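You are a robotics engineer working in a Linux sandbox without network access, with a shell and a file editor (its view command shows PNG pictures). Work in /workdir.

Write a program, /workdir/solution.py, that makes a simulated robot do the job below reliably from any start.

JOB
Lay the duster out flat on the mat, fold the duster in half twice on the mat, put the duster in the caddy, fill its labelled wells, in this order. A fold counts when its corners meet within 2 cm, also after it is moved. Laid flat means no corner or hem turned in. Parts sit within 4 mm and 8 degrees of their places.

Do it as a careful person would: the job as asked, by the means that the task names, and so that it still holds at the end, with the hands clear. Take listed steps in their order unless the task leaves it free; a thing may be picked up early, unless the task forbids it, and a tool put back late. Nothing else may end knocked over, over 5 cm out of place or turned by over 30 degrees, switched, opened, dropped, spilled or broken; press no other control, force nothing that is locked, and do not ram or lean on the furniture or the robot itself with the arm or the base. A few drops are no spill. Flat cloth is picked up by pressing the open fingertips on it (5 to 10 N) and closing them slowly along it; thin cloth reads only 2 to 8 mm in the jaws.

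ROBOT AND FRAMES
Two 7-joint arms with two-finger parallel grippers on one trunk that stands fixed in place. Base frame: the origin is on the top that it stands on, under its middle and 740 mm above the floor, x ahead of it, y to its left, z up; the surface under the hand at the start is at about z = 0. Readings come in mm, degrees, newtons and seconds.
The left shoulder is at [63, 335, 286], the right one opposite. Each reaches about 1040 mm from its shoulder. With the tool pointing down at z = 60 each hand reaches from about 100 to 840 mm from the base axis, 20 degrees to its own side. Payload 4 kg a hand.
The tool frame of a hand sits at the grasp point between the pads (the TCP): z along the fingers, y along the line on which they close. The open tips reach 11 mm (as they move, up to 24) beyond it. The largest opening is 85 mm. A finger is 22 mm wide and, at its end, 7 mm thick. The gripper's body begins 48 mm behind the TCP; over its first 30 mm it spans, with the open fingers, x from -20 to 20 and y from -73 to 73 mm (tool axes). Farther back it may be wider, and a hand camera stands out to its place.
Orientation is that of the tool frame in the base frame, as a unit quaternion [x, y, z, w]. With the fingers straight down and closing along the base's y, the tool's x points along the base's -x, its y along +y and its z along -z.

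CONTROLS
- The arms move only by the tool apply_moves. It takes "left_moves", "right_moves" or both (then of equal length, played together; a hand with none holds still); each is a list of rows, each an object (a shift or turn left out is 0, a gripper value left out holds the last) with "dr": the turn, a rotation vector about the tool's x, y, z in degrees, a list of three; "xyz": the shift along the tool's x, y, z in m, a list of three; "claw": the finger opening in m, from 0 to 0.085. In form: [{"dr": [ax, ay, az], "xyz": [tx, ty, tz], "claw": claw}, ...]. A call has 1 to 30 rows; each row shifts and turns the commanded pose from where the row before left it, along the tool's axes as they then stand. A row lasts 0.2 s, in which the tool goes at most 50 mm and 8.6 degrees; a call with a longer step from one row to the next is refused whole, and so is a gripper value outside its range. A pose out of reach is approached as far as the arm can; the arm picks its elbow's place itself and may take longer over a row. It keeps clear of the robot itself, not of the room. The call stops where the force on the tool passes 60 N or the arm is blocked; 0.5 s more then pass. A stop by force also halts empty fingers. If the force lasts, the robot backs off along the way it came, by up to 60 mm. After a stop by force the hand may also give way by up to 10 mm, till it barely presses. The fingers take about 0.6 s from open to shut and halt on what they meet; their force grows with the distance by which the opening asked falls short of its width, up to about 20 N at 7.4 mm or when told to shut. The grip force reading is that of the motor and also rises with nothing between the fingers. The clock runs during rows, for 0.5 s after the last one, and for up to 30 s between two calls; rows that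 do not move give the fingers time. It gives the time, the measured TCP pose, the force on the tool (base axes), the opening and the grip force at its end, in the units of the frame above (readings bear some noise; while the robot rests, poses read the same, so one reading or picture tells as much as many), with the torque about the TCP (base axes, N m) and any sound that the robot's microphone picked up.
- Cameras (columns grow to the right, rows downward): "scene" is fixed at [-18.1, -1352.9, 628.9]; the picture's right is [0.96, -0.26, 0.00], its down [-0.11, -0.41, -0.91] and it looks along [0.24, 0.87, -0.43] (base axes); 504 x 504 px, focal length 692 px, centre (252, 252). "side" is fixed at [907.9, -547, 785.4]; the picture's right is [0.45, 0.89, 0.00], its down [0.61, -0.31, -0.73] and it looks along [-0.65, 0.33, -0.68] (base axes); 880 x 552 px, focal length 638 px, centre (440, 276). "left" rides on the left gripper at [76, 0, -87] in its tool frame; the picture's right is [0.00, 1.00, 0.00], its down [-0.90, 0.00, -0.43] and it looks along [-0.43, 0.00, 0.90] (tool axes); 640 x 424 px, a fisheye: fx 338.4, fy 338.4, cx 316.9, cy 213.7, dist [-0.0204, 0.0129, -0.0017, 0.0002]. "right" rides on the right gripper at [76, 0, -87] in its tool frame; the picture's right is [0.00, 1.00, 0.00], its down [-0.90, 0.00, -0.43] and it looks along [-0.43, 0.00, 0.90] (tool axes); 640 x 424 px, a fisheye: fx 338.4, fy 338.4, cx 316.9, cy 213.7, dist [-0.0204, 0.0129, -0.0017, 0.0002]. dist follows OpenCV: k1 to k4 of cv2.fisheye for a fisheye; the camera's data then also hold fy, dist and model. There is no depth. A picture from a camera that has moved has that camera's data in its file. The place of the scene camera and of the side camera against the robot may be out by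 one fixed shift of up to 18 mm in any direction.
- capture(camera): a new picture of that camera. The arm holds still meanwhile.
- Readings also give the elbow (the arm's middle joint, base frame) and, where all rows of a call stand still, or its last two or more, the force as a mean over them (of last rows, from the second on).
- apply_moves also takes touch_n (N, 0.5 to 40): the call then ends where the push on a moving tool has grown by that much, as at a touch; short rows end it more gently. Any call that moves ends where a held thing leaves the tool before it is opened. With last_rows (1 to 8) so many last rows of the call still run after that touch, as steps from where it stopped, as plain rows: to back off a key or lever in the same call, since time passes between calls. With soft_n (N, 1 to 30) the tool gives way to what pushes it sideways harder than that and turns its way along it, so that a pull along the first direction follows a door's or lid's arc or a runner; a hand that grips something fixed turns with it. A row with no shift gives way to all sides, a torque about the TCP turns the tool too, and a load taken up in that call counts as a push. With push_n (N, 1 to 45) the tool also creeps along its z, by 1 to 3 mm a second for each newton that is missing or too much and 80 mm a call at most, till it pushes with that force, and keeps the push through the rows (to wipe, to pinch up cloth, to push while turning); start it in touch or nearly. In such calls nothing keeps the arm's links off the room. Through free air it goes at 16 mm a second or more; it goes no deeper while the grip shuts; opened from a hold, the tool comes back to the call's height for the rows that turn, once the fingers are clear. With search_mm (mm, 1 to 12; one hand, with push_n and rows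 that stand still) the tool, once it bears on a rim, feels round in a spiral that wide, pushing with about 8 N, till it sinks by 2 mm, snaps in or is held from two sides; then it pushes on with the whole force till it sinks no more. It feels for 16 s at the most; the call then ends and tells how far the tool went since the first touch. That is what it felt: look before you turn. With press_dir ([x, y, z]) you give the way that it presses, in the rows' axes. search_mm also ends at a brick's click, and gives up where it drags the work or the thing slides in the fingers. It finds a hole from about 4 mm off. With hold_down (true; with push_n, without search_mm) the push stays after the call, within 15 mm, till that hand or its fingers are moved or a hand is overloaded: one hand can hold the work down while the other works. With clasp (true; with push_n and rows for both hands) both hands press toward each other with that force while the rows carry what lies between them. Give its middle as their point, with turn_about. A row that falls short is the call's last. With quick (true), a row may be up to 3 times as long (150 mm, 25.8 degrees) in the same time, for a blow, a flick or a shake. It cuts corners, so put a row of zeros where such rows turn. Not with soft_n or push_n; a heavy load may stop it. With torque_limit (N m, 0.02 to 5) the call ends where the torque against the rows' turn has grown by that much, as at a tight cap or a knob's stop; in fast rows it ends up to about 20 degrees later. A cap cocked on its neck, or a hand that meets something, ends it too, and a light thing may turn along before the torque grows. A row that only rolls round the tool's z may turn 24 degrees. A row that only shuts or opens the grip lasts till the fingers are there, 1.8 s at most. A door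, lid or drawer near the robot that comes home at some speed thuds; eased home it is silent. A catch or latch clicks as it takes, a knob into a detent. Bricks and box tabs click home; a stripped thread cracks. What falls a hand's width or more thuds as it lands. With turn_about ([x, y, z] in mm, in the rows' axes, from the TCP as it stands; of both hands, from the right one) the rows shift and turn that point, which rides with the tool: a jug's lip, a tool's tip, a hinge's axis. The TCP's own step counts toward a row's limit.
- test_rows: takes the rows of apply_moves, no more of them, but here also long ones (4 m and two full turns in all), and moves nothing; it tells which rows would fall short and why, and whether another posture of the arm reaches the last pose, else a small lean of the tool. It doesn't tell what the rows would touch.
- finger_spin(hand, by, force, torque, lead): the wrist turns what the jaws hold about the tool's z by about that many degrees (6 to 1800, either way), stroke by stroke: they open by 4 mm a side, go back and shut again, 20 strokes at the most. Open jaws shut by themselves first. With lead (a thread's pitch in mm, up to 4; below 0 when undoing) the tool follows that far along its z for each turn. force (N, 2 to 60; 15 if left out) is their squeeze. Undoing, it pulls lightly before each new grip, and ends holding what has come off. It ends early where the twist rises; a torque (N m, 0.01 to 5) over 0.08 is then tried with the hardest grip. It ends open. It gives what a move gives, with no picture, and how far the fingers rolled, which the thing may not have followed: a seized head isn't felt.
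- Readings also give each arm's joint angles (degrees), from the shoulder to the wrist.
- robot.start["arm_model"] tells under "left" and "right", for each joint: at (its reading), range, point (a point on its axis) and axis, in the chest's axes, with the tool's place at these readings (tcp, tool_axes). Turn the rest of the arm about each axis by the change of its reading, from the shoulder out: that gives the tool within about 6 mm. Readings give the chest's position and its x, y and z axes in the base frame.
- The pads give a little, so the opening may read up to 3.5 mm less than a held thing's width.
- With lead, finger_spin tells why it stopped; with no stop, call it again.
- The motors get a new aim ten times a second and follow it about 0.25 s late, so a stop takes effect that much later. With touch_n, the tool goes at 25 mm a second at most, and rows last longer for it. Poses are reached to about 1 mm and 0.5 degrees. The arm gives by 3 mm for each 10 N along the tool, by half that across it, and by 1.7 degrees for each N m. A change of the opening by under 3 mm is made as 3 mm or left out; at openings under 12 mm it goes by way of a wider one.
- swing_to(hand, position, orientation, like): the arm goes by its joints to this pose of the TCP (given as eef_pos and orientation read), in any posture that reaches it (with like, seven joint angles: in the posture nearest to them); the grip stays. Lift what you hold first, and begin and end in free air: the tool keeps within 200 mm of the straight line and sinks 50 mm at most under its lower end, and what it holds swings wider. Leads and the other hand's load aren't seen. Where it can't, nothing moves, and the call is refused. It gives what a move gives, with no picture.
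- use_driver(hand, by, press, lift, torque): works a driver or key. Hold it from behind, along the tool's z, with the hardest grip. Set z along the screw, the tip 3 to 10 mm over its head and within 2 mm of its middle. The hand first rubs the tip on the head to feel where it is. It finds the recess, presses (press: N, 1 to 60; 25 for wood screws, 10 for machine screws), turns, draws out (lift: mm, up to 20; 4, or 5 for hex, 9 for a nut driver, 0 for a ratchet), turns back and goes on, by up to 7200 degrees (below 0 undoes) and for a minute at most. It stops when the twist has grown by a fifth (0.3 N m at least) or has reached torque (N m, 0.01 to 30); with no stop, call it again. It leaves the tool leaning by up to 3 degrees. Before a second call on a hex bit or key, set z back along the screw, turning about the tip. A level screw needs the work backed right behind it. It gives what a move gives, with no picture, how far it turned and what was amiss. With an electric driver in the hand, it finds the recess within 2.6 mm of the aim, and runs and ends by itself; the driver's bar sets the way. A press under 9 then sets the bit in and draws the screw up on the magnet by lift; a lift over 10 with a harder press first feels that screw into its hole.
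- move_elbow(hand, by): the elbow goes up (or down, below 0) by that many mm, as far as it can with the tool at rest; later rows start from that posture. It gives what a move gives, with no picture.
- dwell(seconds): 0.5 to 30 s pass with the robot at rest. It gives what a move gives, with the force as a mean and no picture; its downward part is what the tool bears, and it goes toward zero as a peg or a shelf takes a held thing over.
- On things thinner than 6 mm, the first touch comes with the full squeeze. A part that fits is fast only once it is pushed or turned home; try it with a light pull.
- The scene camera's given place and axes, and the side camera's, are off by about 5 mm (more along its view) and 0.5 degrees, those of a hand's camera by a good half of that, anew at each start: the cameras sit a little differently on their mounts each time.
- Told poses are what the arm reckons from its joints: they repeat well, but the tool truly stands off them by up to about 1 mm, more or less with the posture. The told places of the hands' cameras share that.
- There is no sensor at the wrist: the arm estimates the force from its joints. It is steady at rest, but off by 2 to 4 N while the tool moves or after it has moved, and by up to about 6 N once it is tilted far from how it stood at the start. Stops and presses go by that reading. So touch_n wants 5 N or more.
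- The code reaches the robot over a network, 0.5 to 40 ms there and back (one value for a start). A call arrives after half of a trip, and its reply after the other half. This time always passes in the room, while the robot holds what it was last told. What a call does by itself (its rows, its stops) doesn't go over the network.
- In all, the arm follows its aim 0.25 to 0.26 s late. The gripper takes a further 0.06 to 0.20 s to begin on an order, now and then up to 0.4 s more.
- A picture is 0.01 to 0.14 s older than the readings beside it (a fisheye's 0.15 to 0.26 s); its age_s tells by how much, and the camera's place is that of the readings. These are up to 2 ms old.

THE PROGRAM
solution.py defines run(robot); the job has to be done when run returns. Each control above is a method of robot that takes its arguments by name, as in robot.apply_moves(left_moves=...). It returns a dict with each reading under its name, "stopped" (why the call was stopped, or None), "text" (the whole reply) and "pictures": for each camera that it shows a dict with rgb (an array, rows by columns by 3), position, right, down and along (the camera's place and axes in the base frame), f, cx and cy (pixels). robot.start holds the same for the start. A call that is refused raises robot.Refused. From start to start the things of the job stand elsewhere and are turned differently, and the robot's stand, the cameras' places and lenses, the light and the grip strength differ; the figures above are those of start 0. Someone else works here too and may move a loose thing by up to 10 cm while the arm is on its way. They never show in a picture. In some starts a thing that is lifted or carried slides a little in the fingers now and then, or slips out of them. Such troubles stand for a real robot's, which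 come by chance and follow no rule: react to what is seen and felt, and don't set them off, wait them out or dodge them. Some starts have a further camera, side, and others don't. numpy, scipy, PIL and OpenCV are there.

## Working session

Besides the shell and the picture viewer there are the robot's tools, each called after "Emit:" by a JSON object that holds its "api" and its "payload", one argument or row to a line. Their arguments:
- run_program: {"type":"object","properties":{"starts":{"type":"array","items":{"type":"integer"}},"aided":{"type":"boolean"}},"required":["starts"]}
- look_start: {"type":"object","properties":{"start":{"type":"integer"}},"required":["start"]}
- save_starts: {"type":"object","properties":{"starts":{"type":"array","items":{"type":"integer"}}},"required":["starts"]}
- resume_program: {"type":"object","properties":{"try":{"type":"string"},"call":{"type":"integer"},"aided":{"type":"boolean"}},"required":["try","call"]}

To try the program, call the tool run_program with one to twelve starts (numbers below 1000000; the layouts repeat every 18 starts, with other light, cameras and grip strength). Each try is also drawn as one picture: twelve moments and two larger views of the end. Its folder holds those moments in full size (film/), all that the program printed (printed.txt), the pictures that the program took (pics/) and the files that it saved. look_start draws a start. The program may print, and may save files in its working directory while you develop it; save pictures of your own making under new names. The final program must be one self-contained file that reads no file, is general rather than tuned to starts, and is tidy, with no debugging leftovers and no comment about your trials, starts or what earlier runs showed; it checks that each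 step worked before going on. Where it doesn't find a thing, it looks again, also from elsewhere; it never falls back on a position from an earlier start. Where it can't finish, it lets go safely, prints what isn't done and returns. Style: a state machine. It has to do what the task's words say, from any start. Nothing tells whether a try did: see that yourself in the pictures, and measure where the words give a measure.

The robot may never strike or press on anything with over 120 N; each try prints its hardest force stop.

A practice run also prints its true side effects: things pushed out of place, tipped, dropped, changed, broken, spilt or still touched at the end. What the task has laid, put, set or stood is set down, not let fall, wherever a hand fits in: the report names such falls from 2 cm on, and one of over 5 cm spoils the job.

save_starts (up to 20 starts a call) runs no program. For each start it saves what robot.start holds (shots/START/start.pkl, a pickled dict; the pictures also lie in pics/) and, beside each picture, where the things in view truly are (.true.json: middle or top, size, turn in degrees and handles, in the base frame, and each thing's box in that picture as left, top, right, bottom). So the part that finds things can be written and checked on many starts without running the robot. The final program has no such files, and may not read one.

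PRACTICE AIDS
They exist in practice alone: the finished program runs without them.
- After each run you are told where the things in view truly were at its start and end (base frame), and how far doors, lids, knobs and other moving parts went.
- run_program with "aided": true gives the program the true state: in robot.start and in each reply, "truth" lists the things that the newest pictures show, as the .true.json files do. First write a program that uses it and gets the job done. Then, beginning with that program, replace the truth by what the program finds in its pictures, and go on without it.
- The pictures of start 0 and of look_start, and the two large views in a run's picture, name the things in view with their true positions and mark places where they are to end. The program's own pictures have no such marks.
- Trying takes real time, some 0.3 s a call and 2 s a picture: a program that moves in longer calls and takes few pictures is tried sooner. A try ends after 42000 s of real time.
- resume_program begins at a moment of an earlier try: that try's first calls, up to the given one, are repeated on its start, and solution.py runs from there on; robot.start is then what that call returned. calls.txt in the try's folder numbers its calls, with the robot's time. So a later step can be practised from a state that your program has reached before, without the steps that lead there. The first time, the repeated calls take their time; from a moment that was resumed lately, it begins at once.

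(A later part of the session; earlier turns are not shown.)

View /workdir/a.png

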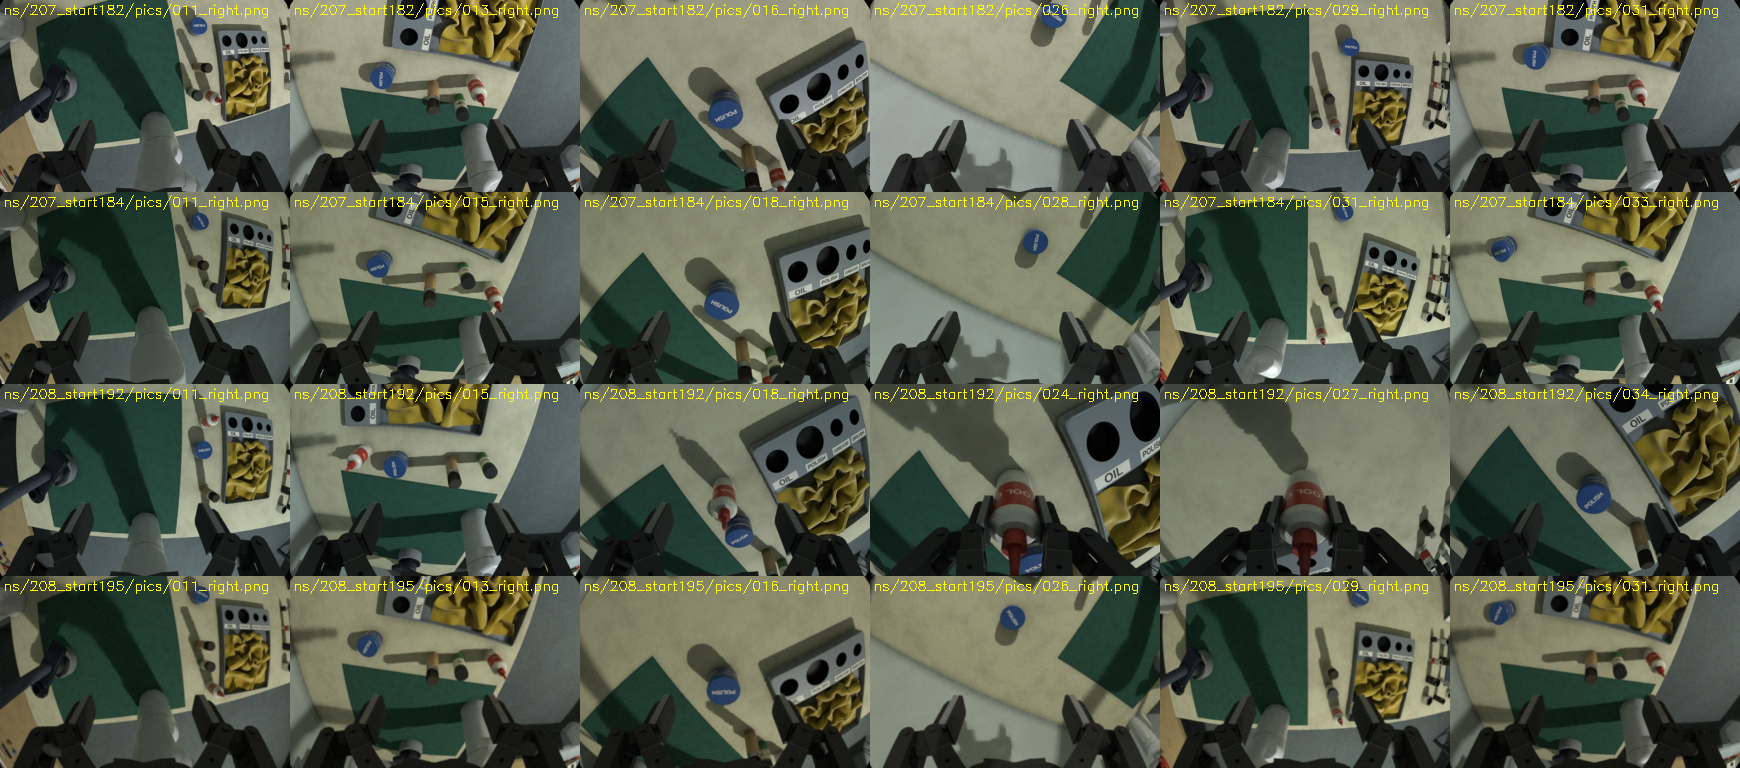

